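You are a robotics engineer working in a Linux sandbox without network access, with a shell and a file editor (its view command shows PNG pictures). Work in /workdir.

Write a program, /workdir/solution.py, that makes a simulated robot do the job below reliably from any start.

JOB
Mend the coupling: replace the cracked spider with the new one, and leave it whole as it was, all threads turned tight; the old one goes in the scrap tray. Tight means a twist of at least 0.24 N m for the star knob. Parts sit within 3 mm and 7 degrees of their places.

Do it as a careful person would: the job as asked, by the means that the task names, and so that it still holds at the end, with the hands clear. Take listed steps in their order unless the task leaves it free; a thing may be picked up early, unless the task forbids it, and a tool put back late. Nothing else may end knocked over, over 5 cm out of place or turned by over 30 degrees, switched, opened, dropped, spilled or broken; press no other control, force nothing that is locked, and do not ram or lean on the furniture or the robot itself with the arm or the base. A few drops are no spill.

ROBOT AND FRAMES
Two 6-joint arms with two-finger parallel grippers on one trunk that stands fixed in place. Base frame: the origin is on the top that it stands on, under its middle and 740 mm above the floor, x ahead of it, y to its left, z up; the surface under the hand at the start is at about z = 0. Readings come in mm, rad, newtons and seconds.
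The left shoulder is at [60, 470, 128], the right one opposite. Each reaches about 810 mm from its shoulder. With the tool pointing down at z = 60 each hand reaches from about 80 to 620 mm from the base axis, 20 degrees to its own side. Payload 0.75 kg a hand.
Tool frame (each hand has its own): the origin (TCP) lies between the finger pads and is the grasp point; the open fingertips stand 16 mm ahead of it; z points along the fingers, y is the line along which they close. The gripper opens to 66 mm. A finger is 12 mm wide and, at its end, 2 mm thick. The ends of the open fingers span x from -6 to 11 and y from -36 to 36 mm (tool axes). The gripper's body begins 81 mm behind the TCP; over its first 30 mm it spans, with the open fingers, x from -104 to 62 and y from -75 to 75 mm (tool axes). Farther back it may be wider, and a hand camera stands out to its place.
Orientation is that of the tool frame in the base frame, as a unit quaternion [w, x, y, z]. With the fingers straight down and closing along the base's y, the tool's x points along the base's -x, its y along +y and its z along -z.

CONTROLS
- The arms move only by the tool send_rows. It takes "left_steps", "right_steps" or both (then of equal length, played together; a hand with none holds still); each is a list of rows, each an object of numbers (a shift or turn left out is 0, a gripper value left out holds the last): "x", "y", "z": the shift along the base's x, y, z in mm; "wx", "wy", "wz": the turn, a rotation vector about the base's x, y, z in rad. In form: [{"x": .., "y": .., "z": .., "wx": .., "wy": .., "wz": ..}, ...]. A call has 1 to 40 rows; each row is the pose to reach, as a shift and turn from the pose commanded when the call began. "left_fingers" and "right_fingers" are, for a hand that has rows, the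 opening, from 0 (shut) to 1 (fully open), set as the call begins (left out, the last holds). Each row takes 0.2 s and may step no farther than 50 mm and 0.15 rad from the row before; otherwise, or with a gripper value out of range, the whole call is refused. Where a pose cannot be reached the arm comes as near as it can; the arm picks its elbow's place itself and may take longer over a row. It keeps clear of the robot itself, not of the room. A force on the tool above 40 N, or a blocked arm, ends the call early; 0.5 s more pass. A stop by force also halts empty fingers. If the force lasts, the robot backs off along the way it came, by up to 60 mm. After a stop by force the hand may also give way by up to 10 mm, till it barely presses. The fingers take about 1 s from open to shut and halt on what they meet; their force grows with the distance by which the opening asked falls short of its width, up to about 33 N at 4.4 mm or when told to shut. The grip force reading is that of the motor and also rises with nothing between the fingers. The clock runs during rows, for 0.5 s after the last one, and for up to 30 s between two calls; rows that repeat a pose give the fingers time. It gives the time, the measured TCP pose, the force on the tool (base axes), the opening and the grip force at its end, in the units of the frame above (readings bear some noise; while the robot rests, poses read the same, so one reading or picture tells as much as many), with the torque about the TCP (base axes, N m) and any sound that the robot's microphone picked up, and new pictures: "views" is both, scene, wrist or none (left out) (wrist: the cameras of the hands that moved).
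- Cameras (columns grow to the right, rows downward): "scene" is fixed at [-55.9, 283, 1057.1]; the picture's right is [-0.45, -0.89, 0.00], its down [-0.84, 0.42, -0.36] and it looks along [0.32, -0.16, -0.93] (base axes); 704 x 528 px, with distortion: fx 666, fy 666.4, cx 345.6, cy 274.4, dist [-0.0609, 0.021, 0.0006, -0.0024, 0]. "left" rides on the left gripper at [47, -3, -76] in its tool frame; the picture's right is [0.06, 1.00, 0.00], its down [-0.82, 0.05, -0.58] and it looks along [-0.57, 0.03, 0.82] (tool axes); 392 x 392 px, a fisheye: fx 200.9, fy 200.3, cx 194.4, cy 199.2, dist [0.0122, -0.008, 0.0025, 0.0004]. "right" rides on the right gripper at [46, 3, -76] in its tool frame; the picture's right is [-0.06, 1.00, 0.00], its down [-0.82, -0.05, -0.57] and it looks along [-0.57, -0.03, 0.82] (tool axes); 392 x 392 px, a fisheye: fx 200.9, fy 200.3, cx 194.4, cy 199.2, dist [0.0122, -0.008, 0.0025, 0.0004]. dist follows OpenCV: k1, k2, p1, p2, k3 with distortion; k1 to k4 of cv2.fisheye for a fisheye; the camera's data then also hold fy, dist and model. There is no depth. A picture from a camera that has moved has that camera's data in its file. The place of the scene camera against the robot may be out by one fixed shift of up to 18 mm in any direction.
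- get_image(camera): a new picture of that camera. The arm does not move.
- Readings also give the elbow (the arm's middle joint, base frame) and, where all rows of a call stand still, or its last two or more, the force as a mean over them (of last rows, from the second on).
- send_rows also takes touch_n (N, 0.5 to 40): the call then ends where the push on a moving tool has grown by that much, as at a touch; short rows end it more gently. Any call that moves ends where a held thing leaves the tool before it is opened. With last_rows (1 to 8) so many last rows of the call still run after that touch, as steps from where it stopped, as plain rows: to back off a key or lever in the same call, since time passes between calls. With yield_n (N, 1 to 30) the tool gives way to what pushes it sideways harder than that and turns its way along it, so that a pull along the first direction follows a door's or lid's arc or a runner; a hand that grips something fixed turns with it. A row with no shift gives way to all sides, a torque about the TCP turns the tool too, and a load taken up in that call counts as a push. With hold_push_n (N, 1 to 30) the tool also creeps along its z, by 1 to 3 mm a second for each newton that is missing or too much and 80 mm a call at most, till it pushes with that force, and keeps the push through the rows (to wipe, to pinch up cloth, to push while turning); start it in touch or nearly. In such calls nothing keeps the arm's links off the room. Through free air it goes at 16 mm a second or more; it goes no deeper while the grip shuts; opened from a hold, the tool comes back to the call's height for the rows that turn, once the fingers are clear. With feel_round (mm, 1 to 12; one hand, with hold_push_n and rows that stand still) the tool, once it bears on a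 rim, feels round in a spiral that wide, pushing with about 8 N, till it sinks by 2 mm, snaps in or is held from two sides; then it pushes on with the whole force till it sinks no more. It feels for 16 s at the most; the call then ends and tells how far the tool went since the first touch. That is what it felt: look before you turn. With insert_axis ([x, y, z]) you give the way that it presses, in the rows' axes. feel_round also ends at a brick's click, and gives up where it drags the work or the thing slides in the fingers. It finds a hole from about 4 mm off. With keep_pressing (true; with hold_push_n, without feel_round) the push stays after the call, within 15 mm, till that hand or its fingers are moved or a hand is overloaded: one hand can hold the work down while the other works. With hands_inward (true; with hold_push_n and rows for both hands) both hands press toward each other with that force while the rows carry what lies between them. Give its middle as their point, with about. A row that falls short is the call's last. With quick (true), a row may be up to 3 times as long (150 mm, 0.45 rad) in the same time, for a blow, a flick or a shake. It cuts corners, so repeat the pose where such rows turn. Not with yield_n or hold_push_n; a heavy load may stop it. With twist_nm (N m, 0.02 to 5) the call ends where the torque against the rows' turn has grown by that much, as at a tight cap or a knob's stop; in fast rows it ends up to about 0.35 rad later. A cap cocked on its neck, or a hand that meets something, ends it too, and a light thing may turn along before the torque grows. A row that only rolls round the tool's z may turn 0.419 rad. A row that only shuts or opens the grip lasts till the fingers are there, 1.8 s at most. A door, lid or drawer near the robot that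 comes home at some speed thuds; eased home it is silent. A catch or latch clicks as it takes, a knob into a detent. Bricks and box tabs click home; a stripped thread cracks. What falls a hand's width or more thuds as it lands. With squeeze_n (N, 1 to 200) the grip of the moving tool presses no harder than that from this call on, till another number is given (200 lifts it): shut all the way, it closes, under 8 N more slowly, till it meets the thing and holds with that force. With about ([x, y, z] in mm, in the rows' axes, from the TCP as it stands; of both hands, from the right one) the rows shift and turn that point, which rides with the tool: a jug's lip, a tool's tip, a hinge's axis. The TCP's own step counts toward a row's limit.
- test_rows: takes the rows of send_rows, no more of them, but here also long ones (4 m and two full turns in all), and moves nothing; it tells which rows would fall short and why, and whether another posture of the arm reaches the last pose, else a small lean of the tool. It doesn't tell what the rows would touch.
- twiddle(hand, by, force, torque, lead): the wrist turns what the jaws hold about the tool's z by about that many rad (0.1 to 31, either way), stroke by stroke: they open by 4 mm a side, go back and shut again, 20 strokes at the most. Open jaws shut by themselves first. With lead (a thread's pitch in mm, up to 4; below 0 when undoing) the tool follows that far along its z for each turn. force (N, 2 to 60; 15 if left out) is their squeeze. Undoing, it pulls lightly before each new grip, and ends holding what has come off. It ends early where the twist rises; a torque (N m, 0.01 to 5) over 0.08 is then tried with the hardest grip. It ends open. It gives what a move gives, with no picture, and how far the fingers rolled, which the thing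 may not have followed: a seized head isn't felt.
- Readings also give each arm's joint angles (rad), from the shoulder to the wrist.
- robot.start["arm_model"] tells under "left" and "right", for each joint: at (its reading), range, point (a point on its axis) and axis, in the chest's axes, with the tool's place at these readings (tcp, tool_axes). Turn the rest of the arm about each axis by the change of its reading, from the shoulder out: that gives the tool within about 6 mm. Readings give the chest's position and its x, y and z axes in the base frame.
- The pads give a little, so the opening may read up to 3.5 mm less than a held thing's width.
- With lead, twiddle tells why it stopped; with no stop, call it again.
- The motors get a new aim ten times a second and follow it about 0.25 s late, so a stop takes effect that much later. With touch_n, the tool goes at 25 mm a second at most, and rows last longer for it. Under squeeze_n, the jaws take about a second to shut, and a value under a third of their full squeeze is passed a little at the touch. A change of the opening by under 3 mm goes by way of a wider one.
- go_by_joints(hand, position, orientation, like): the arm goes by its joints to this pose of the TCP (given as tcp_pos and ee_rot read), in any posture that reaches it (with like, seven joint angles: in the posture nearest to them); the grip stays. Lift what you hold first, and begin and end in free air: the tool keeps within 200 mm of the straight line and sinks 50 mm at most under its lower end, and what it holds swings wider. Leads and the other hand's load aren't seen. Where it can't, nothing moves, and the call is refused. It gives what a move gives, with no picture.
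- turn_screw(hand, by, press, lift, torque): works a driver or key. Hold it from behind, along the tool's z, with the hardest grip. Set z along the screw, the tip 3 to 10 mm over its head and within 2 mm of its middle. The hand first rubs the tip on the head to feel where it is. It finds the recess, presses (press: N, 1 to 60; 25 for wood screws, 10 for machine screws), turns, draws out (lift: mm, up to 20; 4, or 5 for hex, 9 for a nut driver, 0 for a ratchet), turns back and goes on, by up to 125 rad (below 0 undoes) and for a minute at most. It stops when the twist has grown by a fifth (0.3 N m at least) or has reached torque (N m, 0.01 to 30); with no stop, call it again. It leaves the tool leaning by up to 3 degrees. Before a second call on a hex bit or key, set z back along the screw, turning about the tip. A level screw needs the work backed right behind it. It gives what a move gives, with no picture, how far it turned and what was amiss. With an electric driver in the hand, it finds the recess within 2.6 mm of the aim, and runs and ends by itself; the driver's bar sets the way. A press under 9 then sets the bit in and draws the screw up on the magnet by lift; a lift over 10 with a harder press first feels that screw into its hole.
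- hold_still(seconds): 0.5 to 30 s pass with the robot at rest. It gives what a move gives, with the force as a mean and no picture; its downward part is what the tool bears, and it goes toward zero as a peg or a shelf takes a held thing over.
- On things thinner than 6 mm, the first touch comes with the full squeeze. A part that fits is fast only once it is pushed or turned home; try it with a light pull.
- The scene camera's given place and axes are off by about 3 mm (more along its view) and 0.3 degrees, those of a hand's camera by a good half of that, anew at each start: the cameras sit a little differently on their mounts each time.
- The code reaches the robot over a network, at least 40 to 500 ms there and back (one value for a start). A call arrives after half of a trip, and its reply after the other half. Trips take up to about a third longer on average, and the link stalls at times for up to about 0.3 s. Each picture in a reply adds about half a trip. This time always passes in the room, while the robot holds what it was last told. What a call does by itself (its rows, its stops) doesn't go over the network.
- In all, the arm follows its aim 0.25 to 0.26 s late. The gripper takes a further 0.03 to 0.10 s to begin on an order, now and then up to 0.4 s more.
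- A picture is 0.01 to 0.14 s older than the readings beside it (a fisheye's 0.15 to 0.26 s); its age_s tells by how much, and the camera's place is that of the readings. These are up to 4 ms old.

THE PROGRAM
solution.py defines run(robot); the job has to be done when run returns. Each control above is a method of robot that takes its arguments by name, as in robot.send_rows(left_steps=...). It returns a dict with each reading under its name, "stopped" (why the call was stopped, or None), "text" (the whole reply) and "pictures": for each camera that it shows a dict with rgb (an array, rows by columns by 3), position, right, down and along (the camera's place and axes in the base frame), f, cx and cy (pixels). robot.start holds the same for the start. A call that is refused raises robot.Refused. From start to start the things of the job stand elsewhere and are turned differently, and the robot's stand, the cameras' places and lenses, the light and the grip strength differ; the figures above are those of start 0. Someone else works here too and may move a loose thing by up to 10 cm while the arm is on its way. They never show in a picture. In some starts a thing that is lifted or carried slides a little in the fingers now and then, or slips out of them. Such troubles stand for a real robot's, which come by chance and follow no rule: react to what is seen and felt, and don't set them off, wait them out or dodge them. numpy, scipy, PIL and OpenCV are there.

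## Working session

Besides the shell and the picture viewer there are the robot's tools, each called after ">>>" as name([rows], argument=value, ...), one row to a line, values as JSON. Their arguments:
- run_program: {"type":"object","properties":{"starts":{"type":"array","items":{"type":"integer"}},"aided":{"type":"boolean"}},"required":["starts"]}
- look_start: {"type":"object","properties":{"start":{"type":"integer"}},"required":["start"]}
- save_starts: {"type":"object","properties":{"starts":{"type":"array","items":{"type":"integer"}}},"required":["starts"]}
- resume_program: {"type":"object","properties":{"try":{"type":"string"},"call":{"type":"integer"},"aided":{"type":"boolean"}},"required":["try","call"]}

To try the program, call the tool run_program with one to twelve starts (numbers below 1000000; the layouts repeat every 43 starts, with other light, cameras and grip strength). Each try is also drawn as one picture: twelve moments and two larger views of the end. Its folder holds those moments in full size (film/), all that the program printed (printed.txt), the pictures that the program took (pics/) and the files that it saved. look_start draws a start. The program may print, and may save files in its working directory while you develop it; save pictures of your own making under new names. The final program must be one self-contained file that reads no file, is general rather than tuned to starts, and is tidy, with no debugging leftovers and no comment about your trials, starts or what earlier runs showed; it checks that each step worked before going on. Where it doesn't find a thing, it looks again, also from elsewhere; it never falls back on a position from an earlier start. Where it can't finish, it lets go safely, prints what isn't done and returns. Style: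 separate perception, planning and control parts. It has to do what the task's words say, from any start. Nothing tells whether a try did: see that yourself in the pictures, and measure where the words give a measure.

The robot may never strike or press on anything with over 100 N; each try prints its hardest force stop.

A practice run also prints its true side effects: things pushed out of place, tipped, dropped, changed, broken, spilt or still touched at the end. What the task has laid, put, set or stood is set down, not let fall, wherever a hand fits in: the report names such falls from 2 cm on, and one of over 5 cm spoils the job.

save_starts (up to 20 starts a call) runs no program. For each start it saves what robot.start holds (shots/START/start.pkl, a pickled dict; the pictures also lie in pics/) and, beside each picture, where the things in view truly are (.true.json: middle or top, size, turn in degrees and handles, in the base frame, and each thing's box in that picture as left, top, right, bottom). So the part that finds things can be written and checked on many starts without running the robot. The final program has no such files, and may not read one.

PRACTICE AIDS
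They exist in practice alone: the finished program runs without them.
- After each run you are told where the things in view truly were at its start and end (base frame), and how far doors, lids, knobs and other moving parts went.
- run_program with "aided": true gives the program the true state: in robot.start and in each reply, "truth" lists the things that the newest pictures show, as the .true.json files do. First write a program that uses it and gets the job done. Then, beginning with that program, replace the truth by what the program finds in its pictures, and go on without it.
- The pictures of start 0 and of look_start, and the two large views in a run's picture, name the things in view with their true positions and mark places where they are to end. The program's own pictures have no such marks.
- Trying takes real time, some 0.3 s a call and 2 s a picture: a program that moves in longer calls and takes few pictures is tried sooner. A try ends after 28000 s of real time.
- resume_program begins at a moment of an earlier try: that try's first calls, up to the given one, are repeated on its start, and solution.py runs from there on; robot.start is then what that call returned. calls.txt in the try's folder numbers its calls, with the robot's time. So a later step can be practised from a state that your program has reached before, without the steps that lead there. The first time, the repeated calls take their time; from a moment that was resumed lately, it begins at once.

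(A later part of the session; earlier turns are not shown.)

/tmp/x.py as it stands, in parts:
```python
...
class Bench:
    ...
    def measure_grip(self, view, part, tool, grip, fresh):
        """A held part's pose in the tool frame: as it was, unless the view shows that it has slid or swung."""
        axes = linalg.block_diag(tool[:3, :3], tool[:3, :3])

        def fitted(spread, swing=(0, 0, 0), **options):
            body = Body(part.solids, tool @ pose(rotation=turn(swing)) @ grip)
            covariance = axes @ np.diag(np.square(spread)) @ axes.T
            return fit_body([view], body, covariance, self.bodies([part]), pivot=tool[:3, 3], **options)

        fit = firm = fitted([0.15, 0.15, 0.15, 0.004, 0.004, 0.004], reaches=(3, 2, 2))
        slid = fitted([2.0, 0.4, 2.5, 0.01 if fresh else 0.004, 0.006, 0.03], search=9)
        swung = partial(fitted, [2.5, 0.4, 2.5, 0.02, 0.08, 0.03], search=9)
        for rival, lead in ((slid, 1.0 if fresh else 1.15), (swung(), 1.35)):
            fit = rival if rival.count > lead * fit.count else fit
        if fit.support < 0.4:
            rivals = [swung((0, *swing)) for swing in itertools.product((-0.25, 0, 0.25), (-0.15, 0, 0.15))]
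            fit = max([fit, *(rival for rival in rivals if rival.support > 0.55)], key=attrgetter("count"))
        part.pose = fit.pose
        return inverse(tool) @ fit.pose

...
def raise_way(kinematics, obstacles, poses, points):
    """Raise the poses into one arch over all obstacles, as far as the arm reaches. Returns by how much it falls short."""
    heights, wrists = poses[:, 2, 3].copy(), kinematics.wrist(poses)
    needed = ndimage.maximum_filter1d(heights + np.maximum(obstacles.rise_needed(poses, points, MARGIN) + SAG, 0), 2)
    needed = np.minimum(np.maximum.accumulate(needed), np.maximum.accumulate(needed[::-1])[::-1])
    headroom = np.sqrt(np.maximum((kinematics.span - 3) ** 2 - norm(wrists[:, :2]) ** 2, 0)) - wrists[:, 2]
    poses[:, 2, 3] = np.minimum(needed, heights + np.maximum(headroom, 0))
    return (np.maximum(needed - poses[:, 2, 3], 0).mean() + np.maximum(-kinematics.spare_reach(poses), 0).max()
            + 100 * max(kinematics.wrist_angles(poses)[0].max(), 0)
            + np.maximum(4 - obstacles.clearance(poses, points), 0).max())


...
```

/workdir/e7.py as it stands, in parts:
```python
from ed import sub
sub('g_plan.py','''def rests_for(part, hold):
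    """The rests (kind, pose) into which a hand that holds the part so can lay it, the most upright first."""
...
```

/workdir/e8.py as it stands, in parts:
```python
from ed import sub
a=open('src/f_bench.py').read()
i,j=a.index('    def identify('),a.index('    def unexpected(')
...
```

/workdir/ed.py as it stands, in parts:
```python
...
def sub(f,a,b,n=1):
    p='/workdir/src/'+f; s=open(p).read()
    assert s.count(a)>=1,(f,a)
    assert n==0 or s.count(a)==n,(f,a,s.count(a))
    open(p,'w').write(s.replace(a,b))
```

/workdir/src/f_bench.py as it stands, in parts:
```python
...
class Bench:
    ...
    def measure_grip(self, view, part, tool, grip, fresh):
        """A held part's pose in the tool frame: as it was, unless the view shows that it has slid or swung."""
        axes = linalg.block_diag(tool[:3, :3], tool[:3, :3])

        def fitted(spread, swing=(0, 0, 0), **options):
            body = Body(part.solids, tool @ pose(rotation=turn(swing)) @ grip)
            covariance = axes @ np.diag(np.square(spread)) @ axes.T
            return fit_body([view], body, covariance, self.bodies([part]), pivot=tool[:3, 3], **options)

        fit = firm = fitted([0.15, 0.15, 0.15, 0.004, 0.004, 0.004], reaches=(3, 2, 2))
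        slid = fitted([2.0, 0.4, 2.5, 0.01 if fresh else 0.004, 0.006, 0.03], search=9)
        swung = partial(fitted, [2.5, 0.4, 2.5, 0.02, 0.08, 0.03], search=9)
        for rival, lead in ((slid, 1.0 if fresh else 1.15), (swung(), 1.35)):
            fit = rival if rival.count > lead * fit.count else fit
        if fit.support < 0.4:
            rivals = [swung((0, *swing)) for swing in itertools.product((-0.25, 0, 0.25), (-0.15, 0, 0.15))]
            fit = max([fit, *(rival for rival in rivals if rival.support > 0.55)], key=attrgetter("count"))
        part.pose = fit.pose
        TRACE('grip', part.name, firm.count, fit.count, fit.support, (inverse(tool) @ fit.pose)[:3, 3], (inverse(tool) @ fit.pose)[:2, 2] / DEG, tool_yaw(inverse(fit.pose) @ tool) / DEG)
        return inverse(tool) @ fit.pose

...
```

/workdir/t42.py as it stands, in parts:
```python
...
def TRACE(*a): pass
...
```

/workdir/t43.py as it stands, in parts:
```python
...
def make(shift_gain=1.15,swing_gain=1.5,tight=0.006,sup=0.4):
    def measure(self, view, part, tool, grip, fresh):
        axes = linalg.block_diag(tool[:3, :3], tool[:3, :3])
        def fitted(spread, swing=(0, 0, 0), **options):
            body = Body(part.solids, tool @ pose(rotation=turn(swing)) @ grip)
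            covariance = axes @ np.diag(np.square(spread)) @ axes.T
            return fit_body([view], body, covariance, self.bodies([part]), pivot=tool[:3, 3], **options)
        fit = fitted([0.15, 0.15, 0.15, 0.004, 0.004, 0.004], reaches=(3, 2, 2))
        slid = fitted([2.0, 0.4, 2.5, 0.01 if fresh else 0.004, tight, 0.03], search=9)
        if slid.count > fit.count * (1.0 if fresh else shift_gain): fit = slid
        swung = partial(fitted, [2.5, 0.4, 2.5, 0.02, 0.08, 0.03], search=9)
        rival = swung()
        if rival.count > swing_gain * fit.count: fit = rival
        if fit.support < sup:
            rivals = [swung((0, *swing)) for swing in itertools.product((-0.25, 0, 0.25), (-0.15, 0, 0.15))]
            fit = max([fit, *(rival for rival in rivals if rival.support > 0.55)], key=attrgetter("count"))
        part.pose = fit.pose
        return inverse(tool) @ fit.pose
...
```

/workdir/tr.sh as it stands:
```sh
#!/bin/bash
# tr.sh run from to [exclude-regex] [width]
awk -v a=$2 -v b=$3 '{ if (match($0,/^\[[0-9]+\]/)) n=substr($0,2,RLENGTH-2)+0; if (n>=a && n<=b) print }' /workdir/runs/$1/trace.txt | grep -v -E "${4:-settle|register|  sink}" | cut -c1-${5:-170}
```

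```bash
cd /workdir && cat src/b_parts.py src/h_arm.py; cat exp8.py
```

```text
# ======================================================================================
# The parts. Each has its origin on its axis, at its foot; the fixture's x runs along the bridge.
# ======================================================================================

MAT, BLUE, ORANGE, STEEL, FACE, BLACK, HOLE, RED, BROWN, BRASS, MIRROR = range(11)
COLOURS = [(105, 128, 98), (85, 110, 140), (235, 140, 50), (150, 148, 140), (205, 203, 195), (50, 48, 48), (12, 11, 11),
           (215, 50, 45), (170, 120, 65), (130, 105, 35), (80, 92, 75)]


def star_outline(lobe_at=13.4, lobe_radius=4.65, core=13.9):
    angles = np.arange(72) * 5 * DEG
    off = wrap(angles, 60 * DEG)
    chord = lobe_radius ** 2 - (lobe_at * np.sin(off)) ** 2
    radii = np.maximum(core, np.where(chord > 0, lobe_at * np.cos(off) + np.sqrt(np.abs(chord)), 0))
    return heading(angles).T * radii[:, None]


def spider_outline():
    leg = np.array([(10.2, -5.9), (11.5, -2.1), (27.5, -5.2), (28, 0), (27.5, 5.2), (11.5, 2.1)])
    return np.vstack([turned_2d(leg, (30 + 60 * k) * DEG) for k in range(6)])


def face(material, outline, z, holes=(), trust=1.0):
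    return Prism(material, outline, z - 0.02, z + 0.02, holes, trust)


POST_X, STUD_TOP, PITCH = 75.0, 151.0, 1.25
POSTS = [np.array([x, 0.0]) for x in (-POST_X, POST_X)]
FIXTURE = ([Prism(BLUE, rounded_box(210.3, 119.6, 1.5, 2), 0.8, 7), Prism(BLUE, rounded_box(88, 74, 6), 7, 55, trust=0),
            Prism(STEEL, circle(25.8, count=36), 55, 75), Prism(STEEL, circle(25), 75, 89, trust=0)]
           + [Prism(FACE, circle(6.4, (x, y), 12), 7, 12.5) for x in (-90.8, 90.8) for y in (-45.4, 45.4)]
           + [solid for at in POSTS for solid in (
               Prism(STEEL, circle(9.1, at), 7, 124.9, trust=0), face(FACE, circle(9.1, at), 125),
               Prism(STEEL, circle(3.95, at, 16), 125, STUD_TOP - 0.1, trust=0.5),
               face(FACE, circle(3.45, at, 16), STUD_TOP))])


@dataclass(eq=False)
class Kind:
    """A sort of loose part, as it rests on the mat, and how the hand holds it."""
    solids: list
    colour: int
    symmetry: float            # the least turn that leaves it the same
    seat_height: float = 0.0   # of its foot in the fixture
    entry: float = 0.0         # how far above its seat it first meets the fixture
    play: float = 0.0          # the turn that its seat leaves it
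    thread: float = 0.0        # how far above its seat its thread takes
    feels: tuple = (3, 5)      # how widely it is felt round for its seat, try by try, before it is gripped anew
    grip_height: float = 0.0   # of the TCP over its foot
    grip_width: float = 0.0
    grip_yaws: np.ndarray = ()
    offsets: tuple = (0,)      # from its middle, along its length, at which it may be gripped
    rest: np.ndarray = field(default_factory=pose)   # its pose over the point of the mat under its middle

    @property
    def radius(self):
        return max(norm(solid.outline).max() for solid in self.solids)

    @property
    def depth(self):
        """The height of its first solid, which is the one that is gripped."""
        return apply(self.rest, self.solids[0].corners())[:, 2].max()

    @property
    def fallen(self):
        return tilt_of(self.rest) > 0

    def tipped(self, tilt, solids, width, spin=(0, 0, 0), reach=10.0):
        """The same part, given a spin and then fallen over toward x.
        The fingers close along y, and `reach` past its middle."""
        T = pose(rotation=turn([0, tilt, 0]) @ turn(spin)) @ pose(-solids[0].centre)
        middle = -min(apply(T, solid.corners())[:, 2].min() for solid in solids)
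        lying = {} if tilt > 179 * DEG else dict(symmetry=2 * np.pi, grip_yaws=np.array([0, np.pi]))
        return replace(self, solids=solids, rest=shifted(T, UP * middle),
                       grip_height=max(middle + 16 - reach, 18.5), grip_width=width, **lying)


def part_points(kind):
    """Points, in the part's frame, round the foot and the top of each of its solids."""
    return np.vstack([solid.contour(UP * z, 8.0)[0] for solid in kind.solids for z in (-1e4, 1e4)])


KNOB = Kind([Prism(BLACK, star_outline(), 9.1, 21), Prism(BLACK, circle(8.8), 0, 9.1),
             face(HOLE, circle(4.7, count=16), 21.05), face(HOLE, circle(4.7, count=16), -0.05)],
            BLACK, symmetry=60 * DEG, seat_height=137, entry=14, thread=7.5,
            grip_height=24, grip_width=30.7, grip_yaws=np.arange(6) * 60 * DEG)
BRIDGE = Kind([Prism(ORANGE, rounded_box(186.1, 36.2, 18.09, 9), 0, 12,
                     holes=[circle(8.5)] + [circle(4.8, at, 16) for at in POSTS]),
               face(BRASS, circle(12.6), 12.05, [circle(8.5)], trust=0)],
              ORANGE, symmetry=180 * DEG, seat_height=125, entry=26, play=0.6 * DEG,
              grip_height=19, grip_width=35.5, grip_yaws=np.arange(2) * 180 * DEG, offsets=(0, -32, 32, -58, 58))
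HUB = Kind([Prism(MIRROR, circle(26, count=36), 0, 32.6, trust=0), face(STEEL, circle(26, count=36), 32.75),
            Prism(STEEL, circle(26.02, count=36), 14, 16),
            Prism(STEEL, circle(8), 32.75, 72), face(STEEL, circle(6.7), 74)],
           STEEL, symmetry=120 * DEG, seat_height=77, entry=14, play=2 * DEG, feels=(3,),
           grip_height=37, grip_width=50.9, grip_yaws=np.arange(12) * 30 * DEG)
OLD_SPIDER, NEW_SPIDER = (Kind([Prism(colour, spider_outline(), 1, 15)],
                               colour, symmetry=60 * DEG, seat_height=75, entry=14, play=2 * DEG,
                               grip_height=20, grip_width=54.5, grip_yaws=np.arange(6) * 60 * DEG)
                          for colour in (BROWN, RED))
TRAY_FLOOR = Prism(STEEL, rounded_box(124, 94, 7), 0, 4)
TRAY = Kind([Prism(STEEL, rounded_box(130, 100, 10), 0, 30, [TRAY_FLOOR.outline]), TRAY_FLOOR],
            STEEL, symmetry=180 * DEG)

JAW_HALF_ANGLE = 20   # degrees; the hub's jaws are at 60, 180 and 300
HUB_SIDE = [Prism(STEEL, circle(26, count=36), 14, 32.75), Prism(STEEL, circle(7.3), 32.75, 74),
            Prism(STEEL, circle(25), 0, 14, trust=0)]

# The ways in which parts can lie on the mat, best first. The bridge's faces are alike, so it need only topple flat.
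FALLEN = {KNOB: [KNOB.tipped(tilt * DEG, KNOB.solids, 35.0, UP * 30 * DEG) for tilt in (50, 90, 180)],
          HUB: [HUB.tipped(tilt * DEG, HUB_SIDE, HUB.grip_width) for tilt in (90, 114.5)],
          BRIDGE: [BRIDGE.tipped(0, BRIDGE.solids, 11.5, (63 * DEG, 0, 0))]}
# The ways in which they can lean on other things.
SLOPES = np.arange(0, 70, 10) * DEG
PROPPED = {HUB: [HUB, *(HUB.tipped(tilt * DEG, HUB_SIDE, HUB.grip_width) for tilt in range(15, 170, 15))],
           BRIDGE: [BRIDGE, *(BRIDGE.tipped(tilt, BRIDGE.solids, BRIDGE.grip_width) for tilt in SLOPES[1:]),
                    *(BRIDGE.tipped(tilt, BRIDGE.solids, 11.5, (90 * DEG, 0, 0), 3.0) for tilt in SLOPES)]}


# ======================================================================================
# Control, part 1: the motions of one arm.
# ======================================================================================

ROW_KEYS = ("x", "y", "z", "wx", "wy", "wz")
ROW_SHIFT, ROW_TURN, ROW_ROLL = 30.0, 0.14, 0.41
FRICTION = np.array([4.0, 12.5, 9.0, 8.0, 4.0, 4.5]) / 1000   # how far each joint trails its command
DROOP = 2.4e-5                                                # of a joint under gravity, for each mm of its lever


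class Mishap(Failure):
    """A step went wrong in a way that another try may put right."""


@dataclass
class Shot:
    picture: dict
    reading: np.ndarray
    joints: np.ndarray
    width: float


def line(start, end, shift=ROW_SHIFT, angle=ROW_TURN):
    step = difference(end, start)
    count = max(1, int(np.ceil(max(norm(step[:3]) / shift, norm(step[3:]) / angle) - 1e-6)))
    return [nudged(start, step * (k + 1) / count) for k in range(count)]


class Arm:
    """Goals and `aim` are true poses of the tool. `command` and `reading` are in the robot's own terms,
    which are slightly wrong."""

    def __init__(self, robot, side):
        start = robot.start
        self.robot, self.side = robot, side
        chest = pose(start["chest position"], np.array(start["chest axes"]).T)
        self.kinematics = Kinematics(start["arm_model"][side], chest)
        self.calibration = Calibration(self.kinematics)
        self.read(start)
        self.command = self.aim = tool_pose(self.reading[:3, 3], tool_yaw(self.reading))
        self.trim, self.trimmings, self.lag, self.unsure = np.zeros(6), 0, np.zeros(6), False
        self.mount = self.stated_mount = inverse(self.reading) @ View(start["pictures"][side]).pose
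        self.part, self.grip, self.resting = None, None, False

    def call(self, control, **arguments):
        try:
            self.read(control(**arguments))
        except self.robot.Refused as refusal:
            raise Mishap(f"a move of the {self.side} arm was refused: {refusal}") from refusal

    def read(self, reply):
        w, x, y, z = reply[self.side + "_ee_rot"]
        self.reading = pose(reply[self.side + "_tcp_pos"], Rotation.from_quat([x, y, z, w]).as_matrix())
        self.joints = np.array(reply[self.side + "_joint angles"])[self.kinematics.moving]
        self.width = reply[self.side + "_width"]
        self.force = np.array(reply[self.side + "_wrist_force"])
        self.twist = reply[self.side + "_torque"][2]
        self.reply = reply

    @property
    def tool(self):
        return nudged(self.reading, self.calibration.predict(self.joints)[0])

    def hull(self, opening=0.0):
        """Points, in the tool frame, on the hand, opened at least this widely, and on what it holds."""
        points = hand_points(max(self.width, opening))
        return np.vstack([points, apply(self.grip, part_points(self.part.kind))]) if self.part else points

    def shot(self):
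        self.play([self.command], views="wrist")
        picture = self.reply["pictures"][self.side]
        self.reading = pose(self.reading[:3, 3], View(picture).pose[:3, :3] @ self.stated_mount[:3, :3].T)
        return Shot(picture, self.reading, self.joints, self.width)

    def play(self, poses, opening=None, may_stop=False, **options):
        """Send commanded poses as rows. Returns why the call was stopped, where that is allowed."""
        if opening is not None:
            options[self.side + "_fingers"] = float(np.clip(opening / FULL_OPENING, 0, 1))
        self.resting = False
        for first in range(0, len(poses), 40):
            chunk = [self.kinematics.within_reach(T) for T in poses[first:first + 40]]
            rows = [dict(zip(ROW_KEYS, map(float, difference(T, self.command)))) for T in chunk]
            self.call(self.robot.send_rows, **{self.side + "_steps": rows}, **options)
            self.command = chunk[-1]
            stopped = self.reply["stopped"] or next((key for key in self.reply if "out of reach" in key), None)
            if stopped:
                self.lose_command()
                if not may_stop:
                    raise Mishap(f"the {self.side} arm was stopped: {stopped}")
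                return stopped
        return None

    def lose_command(self):
        """The robot has changed its command by itself, to about the one that holds the tool where it is."""
        self.command, self.aim, self.unsure = self.command_for(self.joints), self.tool, True

    def resync(self):
        """Make sure of the commanded pose by giving it outright. Only in free air."""
        x, y, z, w = map(float, Rotation.from_matrix(self.command[:3, :3]).as_quat())
        self.call(self.robot.go_by_joints, hand=self.side, position=self.command[:3, 3].tolist(),
                  orientation=[w, x, y, z], like=list(self.reply[self.side + "_joint angles"]))
        self.unsure = False

    def joints_for(self, goal):
        """The joint readings at which the tool is truly at goal."""
        joints = self.kinematics.solve(goal, self.joints)
        return self.kinematics.solve(nudged(goal, -self.calibration.predict(joints)[0]), joints)

    def command_for(self, joints):
        return self.kinematics.forward(joints + self.trim + DROOP * self.kinematics.forward(joints)[1][2])[0]

    def follow(self, path, opening=None):
        """Go along true poses through free air."""
        if norm(difference(path[-1], self.aim)[:2]) > 60:
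            self.trim, self.trimmings = np.zeros(6), 0
        first = difference(self.command, self.tool)
        last = difference(self.command_for(self.joints_for(path[-1])), path[-1])
        rows = [self.command]
        for share, T in zip(np.linspace(0, 1, len(path) + 1)[1:], path):
            rows += line(rows[-1], nudged(T, first * (1 - share) + last * share))
        self.aim, self.lag = path[-1], np.zeros(6)
        self.play(rows[1:], opening)

    def settle(self, goal, tolerance=0.5, tries=4, rise=7.0):
        """Come down on goal from a little above. Each joint arrives from the side from which a further
        descent will drive it, so its friction always lags alike and can be aimed off."""
        joints = self.joints_for(goal)
        J = self.kinematics.forward(joints)[1]
        sinking = np.linalg.solve(J, [0, 0, -1, 0, 0, 0])
        sense = np.where(np.abs(sinking) > 2e-4, np.sign(sinking), 1.0)
        sense[3] = -sense[0] * np.sign(J[:3, 0] @ J[:3, 3])
        run_up = sense * np.maximum(np.abs(sinking) * rise, 2.4 * FRICTION)
        self.aim, self.lag, self.trimmings = goal, sense * FRICTION, min(self.trimmings, 1)
        for _ in range(tries):
            rows = [self.command_for(joints + self.lag - run_up * share) for share in (1, 1, 0.55, 0.25, 0.08, 0, 0)]
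            self.play(line(self.command, rows[0], 12.0) + rows[1:])
            miss = difference(goal, self.tool)
            TRACE('settle', miss[:3], miss[3:] / DEG, self.trim * 1000, self.force)
            if miss[2] < -5 and self.force[2] > 15 or norm(miss[:2]) > 9:
                raise Mishap(f"the {self.side} hand has run into something")
            self.trimmings += 1
            self.trim = np.clip(self.trim + np.linalg.solve(J, miss) * max(0.9 / self.trimmings, 0.3), -0.035, 0.035)
            if (norm(miss[:2]) < tolerance and abs(miss[2]) < 1.5 + tolerance
                    and norm(miss[3:]) < (0.4 + 0.5 * tolerance) * DEG):
                return True
        return False

    def glide(self, shift, step=3.0, **options):
        """Shift the aim along a straight line, leading each joint by its friction."""
        goal = shifted(self.aim, shift)
        way = [self.joints_for(T) for T in (self.aim, *line(self.aim, goal, step))]
        moves = way[-1] - way[0]
        self.lag = np.where(np.abs(moves) > 2e-4 * norm(np.array(shift)), np.sign(moves) * FRICTION, self.lag)
        rows = [self.command_for(joints + self.lag) for joints in way]
        self.aim = goal
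        return self.play(line(self.command, rows[0]) + rows[1:], **options)

    def burden(self):
        """How hard the tool bears on something: the mm by which it is held up, and the force in like terms."""
        return np.array([self.tool[2, 3] - self.aim[2, 3], self.force[2] / 3])

    def sink(self, lowest, free, push=4.0, step=3.0):
        """Go straight down, at most till the aim is at `lowest`.
        Returns whether the burden grew by `push` over `free`."""
        while np.max(self.burden() - free) < push:
            if self.aim[2, 3] < lowest + 0.1:
                return False
            self.glide(-UP * min(step, self.aim[2, 3] - lowest), step / 2 + 0.1)
            TRACE('  sink', self.tool[:3, 3], difference(self.tool, self.aim)[:3], self.force)
        return True

    def feel_round(self, width):
        """Search for the hole round the place at which the held part bears, and push the part into it."""
        self.play([self.command] * 3, may_stop=True, hold_push_n=6, feel_round=width)
        self.lose_command()

    def ease(self, shift=(0, 0, 0)):
        """Stop driving the joints: command the pose that the tool is in, or one just beside it."""
        self.aim, self.lag = shifted(self.tool, shift), np.zeros(6)
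        self.play(line(self.command, self.command_for(self.joints_for(self.aim))))

    def rise(self, height, step=6.0):
        """Go straight up from where the tool is, as far as the arm reaches."""
        self.aim = self.tool
        within = [h for h in np.linspace(1, height, 12) if self.kinematics.spare_reach(self.aim, h) > 2]
        self.glide(UP * max(within, default=1.0), step)

    def set_fingers(self, opening):
        self.play([self.command] * 2, opening)

    def roll(self, angle, step=ROW_ROLL, opening=None, wait=0, **options):
        """Turn the wrist alone, anticlockwise seen from above, after `wait` rows for the fingers."""
        count = max(1, int(np.ceil(abs(angle) / step)))
        shares = [0] * wait + [(k + 1) / count for k in range(count)]
        self.aim = self.aim @ spun(-angle)
        return self.play([self.command @ spun(-angle * share) for share in shares], opening, **options)

RNG=np.random.default_rng(int(time.time()*1e6)%1000003)
CHANCE={'bridge':0.5,'upper hub':0.7,'left star knob':0,'right star knob':0,'new spider':0,'cracked spider':0}
DROPPED=set()
_follow=Arm.follow
def follow(self,path,opening=None):
    part=self.part
    if part and part.name not in DROPPED and norm(path[-1][:2,3]-path[0][:2,3])>90 and RNG.random()<CHANCE[part.name]:
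        DROPPED.add(part.name)
        k=max(1,int(len(path)*RNG.uniform(0,1)))
        _follow(self,path[:k])
        TRACE('EVENT DROP',part.name,(self.tool@self.grip)[:3,3])
        _follow(self,path[k:k+1] or path[-1:],min(66,self.width+12)); self.play([self.command]*2)
        self.play([self.command]*5,0)
        raise Mishap('injected drop')
    return _follow(self,path,opening)
Arm.follow=follow
def screw_on(self,knob):
    seat=self.bench.seat(knob); arm=self.nearest_arm(seat[:3,3]+UP*60)
    if knob.state==LOST: self.hunt(knob)
    if knob.state!=SEATED: self.start_on_stud(arm,knob)
Repair.screw_on=screw_on
_plan_grip=plan_grip
OFF=RNG.random()<0.6
def plan_grip(bench,kin,part,holds):
    if OFF and part.kind is BRIDGE and not part.reached_at:
        far=[h for h in holds if abs(h[0,3])>45]
        return _plan_grip(bench,kin,part,far) if far else (np.inf,holds[0])
    return _plan_grip(bench,kin,part,holds)
```

```bash
cd /workdir && python3 - <<'E'
from ed import sub
sub('f_bench.py',"fit = firm = fitted(","fit = fitted(")
sub('f_bench.py',"TRACE('grip', part.name, firm.count, ","TRACE('grip', part.name, 0, ")
sub('g_plan.py','"""Raise the poses into one arch over all obstacles, as far as the arm reaches. Returns by how much it falls short."""','"""Raise the poses into one arch over all obstacles, as far as the arm reaches. Returns its shortfall."""')
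E
python3 mkfinal.py /tmp/x.py | grep -v shadows; cp -r src bak/src_ctx11a; python3 build.py - ; cat build.py; cat ev.sh
```

```text
undefined []
unused []
unread attributes set()
2236 lines; over 120: 0 over 130: 0 max 120
import glob,sys
parts=[open(f).read() for f in sorted(glob.glob('/workdir/src/*.py'))]
if len(sys.argv)>1: parts+= [open('/workdir/devhook.py').read()]+[open(a).read() for a in sys.argv[1:] if a!='-']
open('/workdir/solution.py','w').write(''.join(parts))
#!/bin/bash
# ev.sh run start... : one line of events per start
r=$1; shift
for s in "$@"; do echo "== $s: $(grep -E "EVENT DROP|MISHAP|lies|FAILED|CPU|thud" runs/${r}_start$s/trace.txt | sed -E 's/EVENT DROP/DROP/; /injected/d; s/upper //; s/star //; s/MISHAP the/!/; s/\.[0-9]+//g; s/lies ([a-z ]+) \[.*rest/\1@/; s/EVENT send_rows.*thud.*/thud/; s/ +/ /g; s/\[([0-9]+)\] /\1:/' | tr '\n' ';' | cut -c1-${W:-700})"; done
```

>>> run_program(starts=[148,34,36,37,38,40,41,42], aided=true)

```text
start 148: the program ran to its end; ended at 1157 s after 568 calls; force stops 0; side effects: none; picture: runs/027_start148/film.png
truly, at the start (base frame, mm): new spider middle [141.0, -18.0, 8.0], turned -177.0 degrees; upper hub middle [295.0, 0.0, 114.0], turned -90.0 degrees; bearing bridge middle [295.0, 0.0, 131.0], turned -90.0 degrees; star knob middle [295.0, 75.0, 148.0], turned -90.0 degrees; star knob middle [295.0, -75.0, 148.0], turned -90.0 degrees; cracked spider middle [295.0, 0.0, 83.0], turned -90.0 degrees; scrap tray top [395.0, -250.0, 4.0], turned -94.0 degrees; scrap tray middle [395.0, -250.0, 15.0], turned -94.0 degrees; leaflet middle [532.0, 262.0, 133.0], turned -83.0 degrees
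truly, at the end (base frame, mm): new spider middle [295.0, 0.0, 83.0], turned -89.0 degrees; upper hub middle [295.0, 0.0, 114.0], turned -89.0 degrees; bearing bridge middle [295.0, 0.0, 131.0], turned -90.0 degrees; star knob middle [295.0, 75.0, 147.0], turned 0.0 degrees; star knob middle [295.0, -75.0, 147.0], turned -62.0 degrees; cracked spider middle [394.0, -251.0, 12.0], turned 176.0 degrees; scrap tray top [395.0, -250.0, 4.0], turned -94.0 degrees; inner plate middle [355.0, -450.0, 16.0], turned -89.0 degrees; pin link middle [260.0, -555.0, 23.0], turned -93.0 degrees; inner plate middle [415.0, -450.0, 16.0], turned -92.0 degrees; plate rest middle [415.0, -450.0, 7.0], turned -90.0 degrees; inner plate middle [475.0, -450.0, 16.0], turned -89.0 degrees; scrap tray middle [395.0, -250.0, 15.0], turned -94.0 degrees; pin link middle [260.0, -685.0, 23.0], turned -86.0 degrees; bush link middle [465.0, -570.0, 14.0], turned -88.0 degrees; leaflet middle [532.0, 262.0, 133.0], turned -83.0 degrees
The coupling is mended.

start 34: the program ran to its end; ended at 1384 s after 573 calls; force stops 0; side effects: none; picture: runs/027_start34/film.png
truly, at the start (base frame, mm): new spider middle [110.0, 179.0, 8.0], turned -143.0 degrees; upper hub middle [295.0, 100.0, 114.0], turned -90.0 degrees; bearing bridge middle [295.0, 100.0, 131.0], turned -90.0 degrees; star knob middle [295.0, 175.0, 148.0], turned -90.0 degrees; star knob middle [295.0, 25.0, 148.0], turned -90.0 degrees; cracked spider middle [295.0, 100.0, 83.0], turned -90.0 degrees; scrap tray top [395.0, -150.0, 4.0], turned -94.0 degrees; pin link middle [260.0, -455.0, 23.0], turned -93.0 degrees; inner plate middle [355.0, -350.0, 16.0], turned -89.0 degrees; pin link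 middle [260.0, -585.0, 23.0], turned -86.0 degrees; leaflet middle [547.0, 305.0, 133.0], turned -98.0 degrees; inner plate middle [415.0, -350.0, 16.0], turned -92.0 degrees; bush link middle [465.0, -470.0, 14.0], turned -88.0 degrees; plate rest middle [415.0, -350.0, 7.0], turned -90.0 degrees; inner plate middle [475.0, -350.0, 16.0], turned -89.0 degrees; bush link middle [469.0, -600.0, 14.0], turned -94.0 degrees
truly, at the end (base frame, mm): new spider middle [295.0, 100.0, 83.0], turned -150.0 degrees; upper hub middle [295.0, 100.0, 114.0], turned -90.0 degrees; bearing bridge middle [295.0, 100.0, 131.0], turned -90.0 degrees; star knob middle [295.0, 175.0, 147.0], turned 9.0 degrees; star knob middle [295.0, 25.0, 147.0], turned -49.0 degrees; cracked spider middle [391.0, -152.0, 12.0], turned -164.0 degrees; scrap tray top [395.0, -150.0, 4.0], turned -94.0 degrees; pin link middle [260.0, -455.0, 23.0], turned -93.0 degrees; inner plate middle [355.0, -350.0, 16.0], turned -89.0 degrees; pin link middle [260.0, -585.0, 23.0], turned -86.0 degrees; inner plate middle [415.0, -350.0, 16.0], turned -92.0 degrees; plate rest middle [415.0, -350.0, 7.0], turned -90.0 degrees; bush link middle [465.0, -470.0, 14.0], turned -88.0 degrees; inner plate middle [475.0, -350.0, 16.0], turned -89.0 degrees; pin cap middle [260.0, -705.0, 8.0], turned 90.0 degrees; leaflet middle [547.0, 305.0, 133.0], turned -98.0 degrees
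The coupling is mended.

start 36: the program ran to its end; ended at 1554 s after 747 calls; force stops 0; side effects: none; picture: runs/027_start36/film.png
truly, at the start (base frame, mm): new spider middle [335.0, 262.0, 8.0], turned -180.0 degrees; upper hub middle [295.0, 0.0, 114.0], turned -90.0 degrees; bearing bridge middle [295.0, 0.0, 131.0], turned -90.0 degrees; star knob middle [295.0, 75.0, 148.0], turned -90.0 degrees; star knob middle [295.0, -75.0, 148.0], turned -90.0 degrees; cracked spider middle [295.0, 0.0, 83.0], turned -90.0 degrees; scrap tray top [395.0, -250.0, 4.0], turned -94.0 degrees; scrap tray middle [395.0, -250.0, 15.0], turned -94.0 degrees; leaflet middle [580.0, 238.0, 133.0], turned -97.0 degrees
truly, at the end (base frame, mm): new spider middle [295.0, 0.0, 83.0], turned 91.0 degrees; upper hub middle [295.0, 0.0, 114.0], turned -88.0 degrees; bearing bridge middle [295.0, 0.0, 131.0], turned -90.0 degrees; star knob middle [295.0, 75.0, 147.0], turned -100.0 degrees; star knob middle [295.0, -75.0, 147.0], turned 59.0 degrees; inner plate middle [355.0, -450.0, 16.0], turned -89.0 degrees; pin link middle [260.0, -555.0, 23.0], turned -93.0 degrees; inner plate middle [415.0, -450.0, 16.0], turned -92.0 degrees; plate rest middle [415.0, -450.0, 7.0], turned -90.0 degrees; inner plate middle [475.0, -450.0, 16.0], turned -89.0 degrees; pin link middle [260.0, -685.0, 23.0], turned -86.0 degrees; scrap tray middle [396.0, -250.0, 15.0], turned -94.0 degrees; bush link middle [465.0, -570.0, 14.0], turned -88.0 degrees; leaflet middle [580.0, 238.0, 133.0], turned -97.0 degrees
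The coupling is mended.

start 37: the program ran to its end; ended at 1096 s after 549 calls; force stops 0; side effects: none; picture: runs/027_start37/film.png
truly, at the start (base frame, mm): new spider middle [331.0, 217.0, 8.0], turned 147.0 degrees; upper hub middle [295.0, 0.0, 114.0], turned -90.0 degrees; bearing bridge middle [295.0, 0.0, 131.0], turned -90.0 degrees; star knob middle [295.0, 75.0, 148.0], turned -90.0 degrees; star knob middle [295.0, -75.0, 148.0], turned -90.0 degrees; cracked spider middle [295.0, 0.0, 83.0], turned -90.0 degrees; scrap tray top [395.0, -250.0, 4.0], turned -94.0 degrees; scrap tray middle [395.0, -250.0, 15.0], turned -94.0 degrees; leaflet middle [531.0, 286.0, 133.0], turned -91.0 degrees; inner plate middle [355.0, -450.0, 16.0], turned -89.0 degrees
truly, at the end (base frame, mm): new spider middle [295.0, 0.0, 83.0], turned -31.0 degrees; upper hub middle [295.0, 0.0, 114.0], turned -92.0 degrees; bearing bridge middle [295.0, 1.0, 131.0], turned -90.0 degrees; star knob middle [295.0, 75.0, 147.0], turned 124.0 degrees; star knob middle [295.0, -75.0, 147.0], turned 62.0 degrees; cracked spider middle [395.0, -250.0, 12.0], turned 176.0 degrees; scrap tray top [395.0, -250.0, 4.0], turned -94.0 degrees; inner plate middle [355.0, -450.0, 16.0], turned -89.0 degrees; pin link middle [260.0, -555.0, 23.0], turned -93.0 degrees; inner plate middle [415.0, -450.0, 16.0], turned -92.0 degrees; plate rest middle [415.0, -450.0, 7.0], turned -90.0 degrees; inner plate middle [475.0, -450.0, 16.0], turned -89.0 degrees; pin link middle [260.0, -685.0, 23.0], turned -86.0 degrees; scrap tray middle [395.0, -250.0, 15.0], turned -94.0 degrees; bush link middle [465.0, -570.0, 14.0], turned -88.0 degrees; leaflet middle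 [531.0, 286.0, 133.0], turned -91.0 degrees
The coupling is mended.

start 38: the program ran to its end; ended at 1027 s after 550 calls; force stops 0; side effects: none; picture: runs/027_start38/film.png
truly, at the start (base frame, mm): new spider middle [211.0, 206.0, 8.0], turned 101.0 degrees; upper hub middle [245.0, 50.0, 114.0], turned -90.0 degrees; bearing bridge middle [245.0, 50.0, 131.0], turned -90.0 degrees; star knob middle [245.0, 125.0, 148.0], turned -90.0 degrees; star knob middle [245.0, -25.0, 148.0], turned -90.0 degrees; cracked spider middle [245.0, 50.0, 83.0], turned -90.0 degrees; scrap tray top [345.0, -200.0, 4.0], turned -94.0 degrees; inner plate middle [305.0, -400.0, 16.0], turned -89.0 degrees; inner plate middle [365.0, -400.0, 16.0], turned -92.0 degrees; pin link middle [210.0, -505.0, 23.0], turned -93.0 degrees; plate rest middle [365.0, -400.0, 7.0], turned -90.0 degrees; inner plate middle [425.0, -400.0, 16.0], turned -89.0 degrees; bush link middle [415.0, -520.0, 14.0], turned -88.0 degrees; leaflet middle [546.0, 199.0, 133.0], turned -94.0 degrees; pin link middle [210.0, -635.0, 23.0], turned -86.0 degrees; bush link middle [419.0, -650.0, 14.0], turned -94.0 degrees
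truly, at the end (base frame, mm): new spider middle [245.0, 50.0, 83.0], turned 150.0 degrees; upper hub middle [245.0, 50.0, 114.0], turned -90.0 degrees; bearing bridge middle [245.0, 50.0, 131.0], turned -90.0 degrees; star knob middle [245.0, 125.0, 147.0], turned 116.0 degrees; star knob middle [245.0, -25.0, 147.0], turned 130.0 degrees; cracked spider middle [344.0, -203.0, 12.0], turned -4.0 degrees; scrap tray top [345.0, -200.0, 4.0], turned -94.0 degrees; inner plate middle [305.0, -400.0, 16.0], turned -89.0 degrees; pin link middle [210.0, -505.0, 23.0], turned -93.0 degrees; inner plate middle [365.0, -400.0, 16.0], turned -92.0 degrees; plate rest middle [365.0, -400.0, 7.0], turned -90.0 degrees; inner plate middle [425.0, -400.0, 16.0], turned -89.0 degrees; pin link middle [210.0, -635.0, 23.0], turned -86.0 degrees; bush link middle [415.0, -520.0, 14.0], turned -88.0 degrees; scrap tray middle [345.0, -200.0, 15.0], turned -94.0 degrees; bush link middle [419.0, -650.0, 14.0], turned -94.0 degrees
The coupling is mended.

start 40: the program ran to its end; ended at 1446 s after 593 calls; force stops 0; side effects: none; picture: runs/027_start40/film.png
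truly, at the start (base frame, mm): new spider middle [249.0, 256.0, 8.0], turned 46.0 degrees; upper hub middle [295.0, 0.0, 114.0], turned -90.0 degrees; bearing bridge middle [295.0, 0.0, 131.0], turned -90.0 degrees; star knob middle [295.0, 75.0, 148.0], turned -90.0 degrees; star knob middle [295.0, -75.0, 148.0], turned -90.0 degrees; cracked spider middle [295.0, 0.0, 83.0], turned -90.0 degrees; scrap tray top [395.0, -250.0, 4.0], turned -94.0 degrees; scrap tray middle [395.0, -250.0, 15.0], turned -94.0 degrees; leaflet middle [574.0, 64.0, 133.0], turned -106.0 degrees; inner plate middle [355.0, -450.0, 16.0], turned -89.0 degrees; inner plate middle [415.0, -450.0, 16.0], turned -92.0 degrees; plate rest middle [415.0, -450.0, 7.0], turned -90.0 degrees
truly, at the end (base frame, mm): new spider middle [295.0, 0.0, 83.0], turned -30.0 degrees; upper hub middle [294.0, 0.0, 114.0], turned -90.0 degrees; bearing bridge middle [295.0, 0.0, 131.0], turned -90.0 degrees; star knob middle [295.0, 75.0, 147.0], turned 63.0 degrees; star knob middle [295.0, -75.0, 147.0], turned 121.0 degrees; cracked spider middle [394.0, -250.0, 12.0], turned -164.0 degrees; scrap tray top [395.0, -250.0, 4.0], turned -94.0 degrees; inner plate middle [355.0, -450.0, 16.0], turned -89.0 degrees; pin link middle [260.0, -555.0, 23.0], turned -93.0 degrees; inner plate middle [415.0, -450.0, 16.0], turned -92.0 degrees; plate rest middle [415.0, -450.0, 7.0], turned -90.0 degrees; inner plate middle [475.0, -450.0, 16.0], turned -89.0 degrees; scrap tray middle [395.0, -250.0, 15.0], turned -94.0 degrees; pin link middle [260.0, -685.0, 23.0], turned -86.0 degrees; bush link middle [465.0, -570.0, 14.0], turned -88.0 degrees
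The coupling is mended.

start 41: the program ran to its end; ended at 1268 s after 581 calls; force stops 0; side effects: none; picture: runs/027_start41/film.png
truly, at the start (base frame, mm): new spider middle [74.0, 204.0, 8.0], turned 79.0 degrees; upper hub middle [245.0, 50.0, 114.0], turned -90.0 degrees; bearing bridge middle [245.0, 50.0, 131.0], turned -90.0 degrees; star knob middle [245.0, 125.0, 148.0], turned -90.0 degrees; star knob middle [245.0, -25.0, 148.0], turned -90.0 degrees; cracked spider middle [245.0, 50.0, 83.0], turned -90.0 degrees; scrap tray top [345.0, -200.0, 4.0], turned -94.0 degrees; leaflet middle [496.0, 130.0, 133.0], turned -102.0 degrees; inner plate middle [305.0, -400.0, 16.0], turned -89.0 degrees; inner plate middle [365.0, -400.0, 16.0], turned -92.0 degrees; pin link middle [210.0, -505.0, 23.0], turned -93.0 degrees; plate rest middle [365.0, -400.0, 7.0], turned -90.0 degrees; inner plate middle [425.0, -400.0, 16.0], turned -89.0 degrees; bush link middle [415.0, -520.0, 14.0], turned -88.0 degrees; pin link middle [210.0, -635.0, 23.0], turned -86.0 degrees; bush link middle [419.0, -650.0, 14.0], turned -94.0 degrees
truly, at the end (base frame, mm): new spider middle [245.0, 50.0, 83.0], turned 90.0 degrees; upper hub middle [245.0, 50.0, 114.0], turned -90.0 degrees; bearing bridge middle [245.0, 50.0, 131.0], turned -90.0 degrees; star knob middle [245.0, 125.0, 147.0], turned 118.0 degrees; star knob middle [245.0, -25.0, 147.0], turned 66.0 degrees; cracked spider middle [345.0, -200.0, 12.0], turned -4.0 degrees; scrap tray top [345.0, -200.0, 4.0], turned -94.0 degrees; inner plate middle [305.0, -400.0, 16.0], turned -89.0 degrees; pin link middle [210.0, -505.0, 23.0], turned -93.0 degrees; inner plate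 middle [365.0, -400.0, 16.0], turned -92.0 degrees; plate rest middle [365.0, -400.0, 7.0], turned -90.0 degrees; inner plate middle [425.0, -400.0, 16.0], turned -89.0 degrees; pin link middle [210.0, -635.0, 23.0], turned -86.0 degrees; bush link middle [415.0, -520.0, 14.0], turned -88.0 degrees; scrap tray middle [345.0, -200.0, 15.0], turned -94.0 degrees; pin cap middle [210.0, -755.0, 8.0], turned 90.0 degrees
The coupling is mended.

start 42: the program ran to its end; ended at 1404 s after 592 calls; force stops 0; side effects: none; picture: runs/027_start42/film.png
truly, at the start (base frame, mm): new spider middle [171.0, 210.0, 8.0], turned 20.0 degrees; upper hub middle [245.0, 50.0, 114.0], turned -90.0 degrees; bearing bridge middle [245.0, 50.0, 131.0], turned -90.0 degrees; star knob middle [245.0, 125.0, 148.0], turned -90.0 degrees; star knob middle [245.0, -25.0, 148.0], turned -90.0 degrees; cracked spider middle [245.0, 50.0, 83.0], turned -90.0 degrees; scrap tray top [345.0, -200.0, 4.0], turned -94.0 degrees; scrap tray middle [345.0, -200.0, 15.0], turned -94.0 degrees; leaflet middle [553.0, 261.0, 133.0], turned -83.0 degrees; inner plate middle [305.0, -400.0, 16.0], turned -89.0 degrees; inner plate middle [365.0, -400.0, 16.0], turned -92.0 degrees
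truly, at the end (base frame, mm): new spider middle [245.0, 50.0, 83.0], turned -90.0 degrees; upper hub middle [245.0, 51.0, 114.0], turned -90.0 degrees; bearing bridge middle [244.0, 51.0, 131.0], turned -90.0 degrees; star knob middle [245.0, 125.0, 147.0], turned 116.0 degrees; star knob middle [245.0, -25.0, 147.0], turned -113.0 degrees; cracked spider middle [345.0, -200.0, 12.0], turned -65.0 degrees; scrap tray top [345.0, -200.0, 4.0], turned -94.0 degrees; inner plate middle [305.0, -400.0, 16.0], turned -89.0 degrees; pin link middle [210.0, -505.0, 23.0], turned -93.0 degrees; inner plate middle [365.0, -400.0, 16.0], turned -92.0 degrees; plate rest middle [365.0, -400.0, 7.0], turned -90.0 degrees; inner plate middle [425.0, -400.0, 16.0], turned -89.0 degrees; bush link middle [415.0, -520.0, 14.0], turned -88.0 degrees; pin link middle [210.0, -635.0, 23.0], turned -86.0 degrees; scrap tray middle [345.0, -200.0, 15.0], turned -94.0 degrees; bush link middle [419.0, -650.0, 14.0], turned -94.0 degrees
The coupling is mended.
```

```bash
cd /workdir && ./ev.sh 027 148 34 36 37 38 40 41 42; python3 t41.py "upper hub" 027; python3 u3.py 027; grep -h "shows" runs/027_start*/trace.txt
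```

```text
== 148: 568:CPU 21;
== 34: 217:! cracked spider is not where it was;573:CPU 23;
== 36: 420:thud;431:! fingers did not close rightly on the left knob;451:left knob@ 90;491:left knob@ 50;529:left knob@ 0;747:CPU 36;
== 37: 549:CPU 23;
== 38: 550:CPU 23;
== 40: 251:! new spider is not where it was;593:CPU 24;
== 41: 581:CPU 21;
== 42: 344:! left arm was stopped: stopped in row 12 (left hand): the held thing left the tool; the commanded pose is now the measured one;354:bridge@ 0;592:CPU 26;
027_start148  over [-0.8 -0.4] drift [-0.6  0.2] true [-1.  1.] yaw -90 tilt 1 | 3 9.64 2.35
027_start34   over [ 0.2 -0.5] drift [ 0.1 -0.2] true [0. 0.] yaw -90 tilt 2 | 1 1.4 1.4
027_start36   over [-0.6  0.4] drift [-0.2 -0. ] true [0. 0.] yaw -86 tilt 0 | 4 10.98 0.31
027_start37   over [0.2 0.1] drift [0.1 0.2] true [0. 0.] yaw -93 tilt 0 | 2 12.31 0.24
027_start38   over [0.3 0.5] drift [-0.1  0. ] true [0. 0.] yaw -90 tilt 0 | 1 0.39 0.39
027_start40   over [0.7 0.1] drift [0.2 0.4] true [0. 0.] yaw -90 tilt 1 | 1 0.47 0.47
027_start41   over [-0.4  0.1] drift [ 0.1 -0.6] true [0. 0.] yaw -90 tilt 1 | 1 0.16 0.16
027_start42   over [ 0.3 -0.1] drift [ 0.2 -0.2] true [0. 1.] yaw -90 tilt 0 | 1 0.3 0.3
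hub 8 first ok 5  by drift [('0-0.5', 4, 6), ('0.5-0.8', 1, 1), ('0.8-1.2', 0, 1), ('1.2-2', 0, 0), ('2-99', 0, 0)]
    027_start148 [-0.8 -0.4 -0.8] [[-0.9, 0.0, 0.2], [-0.6, 0.2, 0.6]] 3 9.64 2.35
    027_start36 [-0.6  0.4 -0.2] [[-0.3, -0.1, -0.2], [-0.2, -0.0, 2.3], [-0.3, -0.2, 5.0]] 4 10.98 0.31
    027_start37 [0.2 0.1 1.2] [[0.2, 0.2, 1.5], [0.1, 0.2, 3.3]] 2 12.31 0.24
spider 8 first ok 7  by drift [('0-0.5', 6, 6), ('0.5-0.8', 0, 0), ('0.8-1.2', 1, 1), ('1.2-2', 0, 1), ('2-99', 0, 0)]
bridge 8 first ok 7  by drift [('0-0.5', 4, 5), ('0.5-0.8', 2, 2), ('0.8-1.2', 1, 1), ('1.2-2', 0, 0), ('2-99', 0, 0)]
knob 17 first ok 14  by drift [('0-0.5', 10, 10), ('0.5-0.8', 4, 5), ('0.8-1.2', 0, 2), ('1.2-2', 0, 0), ('2-99', 0, 0)]
    027_start34 [-0.1  0.2  2.4] [[0.8, 0.4, 2.3], [0.7, 0.3, 5.3]] 2 6.78 -1.68
    027_start36 [ 0.5 -0.5  0.9] [[0.6, -0.5, 1.5], [0.7, -1.3, 3.4], [0.8, -2.2, 5.9]] 2 4.38 -4.4
    027_start36 [0.7 0.3 0.5] [[1.1, -0.2, 2.0], [0.8, -0.8, 4.5]] 2 5.98 -3.61
[317] shows new spider 24 19
[316] shows new spider 29 24
[356] shows new spider 28 22
[313] shows new spider 29 24
[317] shows new spider 26 24
[351] shows new spider 28 24
[327] shows new spider 28 24
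[329] shows new spider 22 22
```

```bash
cd /workdir && cat tq.sh; ./tq.sh 027_start36 395 433 "register|route" 220 | head -120
```

```text
#!/bin/bash
# compact trace: only the last TRUTH line before each other line
./tr.sh $1 $2 $3 "${4:-settle|route|register|sink|at grip|lifted|clasp}" ${5:-130} | awk '!/TRUTH/ {if (t) print t; t=""; print} /TRUTH/ {t=$0}'
[395] settle [-0.44  0.46  0.61] [ 0.22 -0.15  0.29] [-5.7  -6.52 -8.39  8.8   4.97 -8.94] [1.3 0.3 1.3]
[396] match left star knob 88 0.83 [159.25 185.38  -0.92] -149.83 0.51
[397]   sink [159.11 185.    34.34] [-0.19 -0.3  -0.73] [ 0.2 -0.5  4.1]
[398]   sink [158.98 185.26  26.86] [-0.32 -0.04 -1.22] [-0.3 -1.   3.9]
[399]   sink [158.98 185.32  21.34] [-0.32  0.02 -1.74] [ 0.7 -1.   4.1]
[400] match left star knob 106 0.84 [159.31 185.26  -1.36] -149.95 0.58
[400] at grip [ 0.36 -0.27  1.4 ] [-0.51  0.04  0.32]
[401] clasp left star knob 30.5 [-1.   1.   7.3]
[402]    TRUTH star knob (160.0, 182.0, 32.0) -151.0 0 [22.0, 43.0]
[402] lifted left star knob [ 1.09 -2.82  1.93] [ 0.7 -0.8 -6.1]
[403]    TRUTH star knob (160.0, 182.0, 33.0) -151.0 1 [22.0, 43.0]
[403] grip left star knob 0 49 0.71 [-1.27  0.19 24.51] [-0.08  0.09] 59.48
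[404]    TRUTH star knob (295.0, 73.0, 189.0) 30.0 0 [179.0, 200.0]
[405] grip left star knob 0 64 0.93 [-1.35  0.26 24.45] [-0.04  0.07] 59.48
[406]    TRUTH star knob (295.0, 74.0, 162.0) 31.0 2 [151.0, 173.0]
[406] settle [ 1.1  -1.13  6.29] [-0.49 -0.1   0.03] [0. 0. 0. 0. 0. 0.] [ 1.8 -4.3 10.8]
[407]    TRUTH star knob (298.0, 73.0, 165.0) 31.0 1 [154.0, 176.0]
[407] settle [-1.12  0.07  2.79] [-0.25  0.15  0.01] [ -1.86  -1.09 -17.04   2.68  10.78  -1.23] [-3.   5.3 -0.8]
[408]    TRUTH star knob (297.0, 72.0, 168.0) 31.0 1 [157.0, 179.0]
[408] settle [-1.05  1.08  0.09] [0.08 0.16 0.  ] [ -1.82  -3.1  -18.08   4.69  12.78  -1.11] [ 1.  -1.4  3.4]
[409]    TRUTH star knob (297.0, 72.0, 167.0) 31.0 1 [156.0, 178.0]
[409] settle [-0.54  0.88  0.68] [-0.08 -0.01  0.  ] [ -1.81  -4.15 -16.56   5.18  13.11  -1.11] [-1.4  1.7  0.6]
[410]    TRUTH star knob (296.0, 73.0, 168.0) 31.0 1 [157.0, 179.0]
[410] settle [ 0.16  0.5  -0.46] [-0.24  0.16 -0.  ] [ -1.89  -5.62 -15.     5.37  12.65  -1.18] [-0.9  0.8  1.7]
[411]    TRUTH star knob (297.0, 74.0, 169.0) 31.0 1 [158.0, 179.0]
[411] settle [-0.32 -0.92 -0.7 ] [ 0.08 -0.01 -0.16] [ -2.73  -6.48 -13.17   6.77  11.05  -2.12] [0.1 1.1 1.9]
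[412]    TRUTH star knob (297.0, 74.0, 168.0) 31.0 1 [158.0, 179.0]
[412] grip left star knob 0 57 0.84 [-1.39  0.28 24.4 ] [0.01 0.07] 59.47
[413]    TRUTH star knob (297.0, 72.0, 166.0) 31.0 1 [155.0, 177.0]
[413] over seat [-0.46  0.53 -0.92] [ 0.11  0.08 -0.18]
[414]    TRUTH star knob (297.0, 72.0, 163.0) 31.0 1 [153.0, 174.0]
[414]   sink [299.77  74.84 174.91] [ 0.55 -0.51  1.5 ] [-0.7 -0.5  4.9]
[415]    TRUTH star knob (297.0, 72.0, 163.0) 31.0 4 [151.0, 175.0]
[415]   sink [299.88  74.03 173.85] [ 0.66 -1.32  3.44] [ 3.6 -6.6 13.1]
[416]    TRUTH star knob (297.0, 71.0, 163.0) 31.0 8 [149.0, 176.0]
[416]   sink [299.98  73.14 173.3 ] [ 0.76 -2.22  5.9 ] [ 2.8 -4.8 13.2]
[416] offered left star knob 4.38 0.0 0.01
[417] EVENT send_rows 853.2 [291.4, 60.8, 165.4] [218.2, -433.2, 285.2] the left tool went since the first touch: [-1.7, -5.3, -8.6] | stopped in row 3 (left hand): it sank and bears again, or is held from two sides; the
[417]    TRUTH star knob (295.0, 66.0, 158.0) 26.0 40 [135.0, 181.0]
[417] offered left star knob -4.4 0.0 0.01
[419] EVENT send_rows 856.1 [278.0, 61.7, 164.0] [218.2, -433.2, 285.2] stopped in row 7 (left hand): the torque grew by the amount asked; the commanded pose is now the measured one
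[419]    TRUTH star knob (283.0, 66.0, 157.0) -84.0 40 [134.0, 180.0]
[419] stroke 144.12 [286.15  68.51 163.06] 0.0 [-5.5  9.4 -3.1] 0.7
[420] EVENT send_rows 857.6 [279.1, 60.5, 164.3] [218.2, -433.2, 285.2] heard: thud
[421]    TRUTH star knob (183.0, 212.0, 16.0) 132.0 90 [-8.0, 40.0]
[424] match left star knob 3 0.03 [300.64  82.59 144.28] -18.9 0.04
[425] settle [-0.68  0.51 -1.84] [ 0.01 -0.21 -0.07] [ -2.15  -5.48 -14.01   6.53  11.24  -2.35] [-1.   3.4  0.5]
[426] match left star knob 4 0.04 [296.08  76.54 144.  ] -20.06 0.04
[427]   sink [299.13  76.44 180.16] [ 0.26 -0.29  0.04] [ 0.8 -1.7  3.1]
[428]   sink [298.79  76.97 172.89] [-0.08  0.24 -0.23] [ 1.6 -2.6  3.1]
[429]   sink [298.77  77.   168.34] [-0.11  0.26  0.22] [ 1.6 -2.9  3.5]
[430] match left star knob 12 0.1 [303.78  81.68 143.36] -20.43 0.11
[430] at grip [-0.18 -0.28  0.03] [-0.13 -0.19  0.01]
[431] clasp left star knob 6.8 [-0.3  1.7  3. ]
[431] MISHAP the fingers did not close rightly on the left star knob
[433] HUNT left star knob
```

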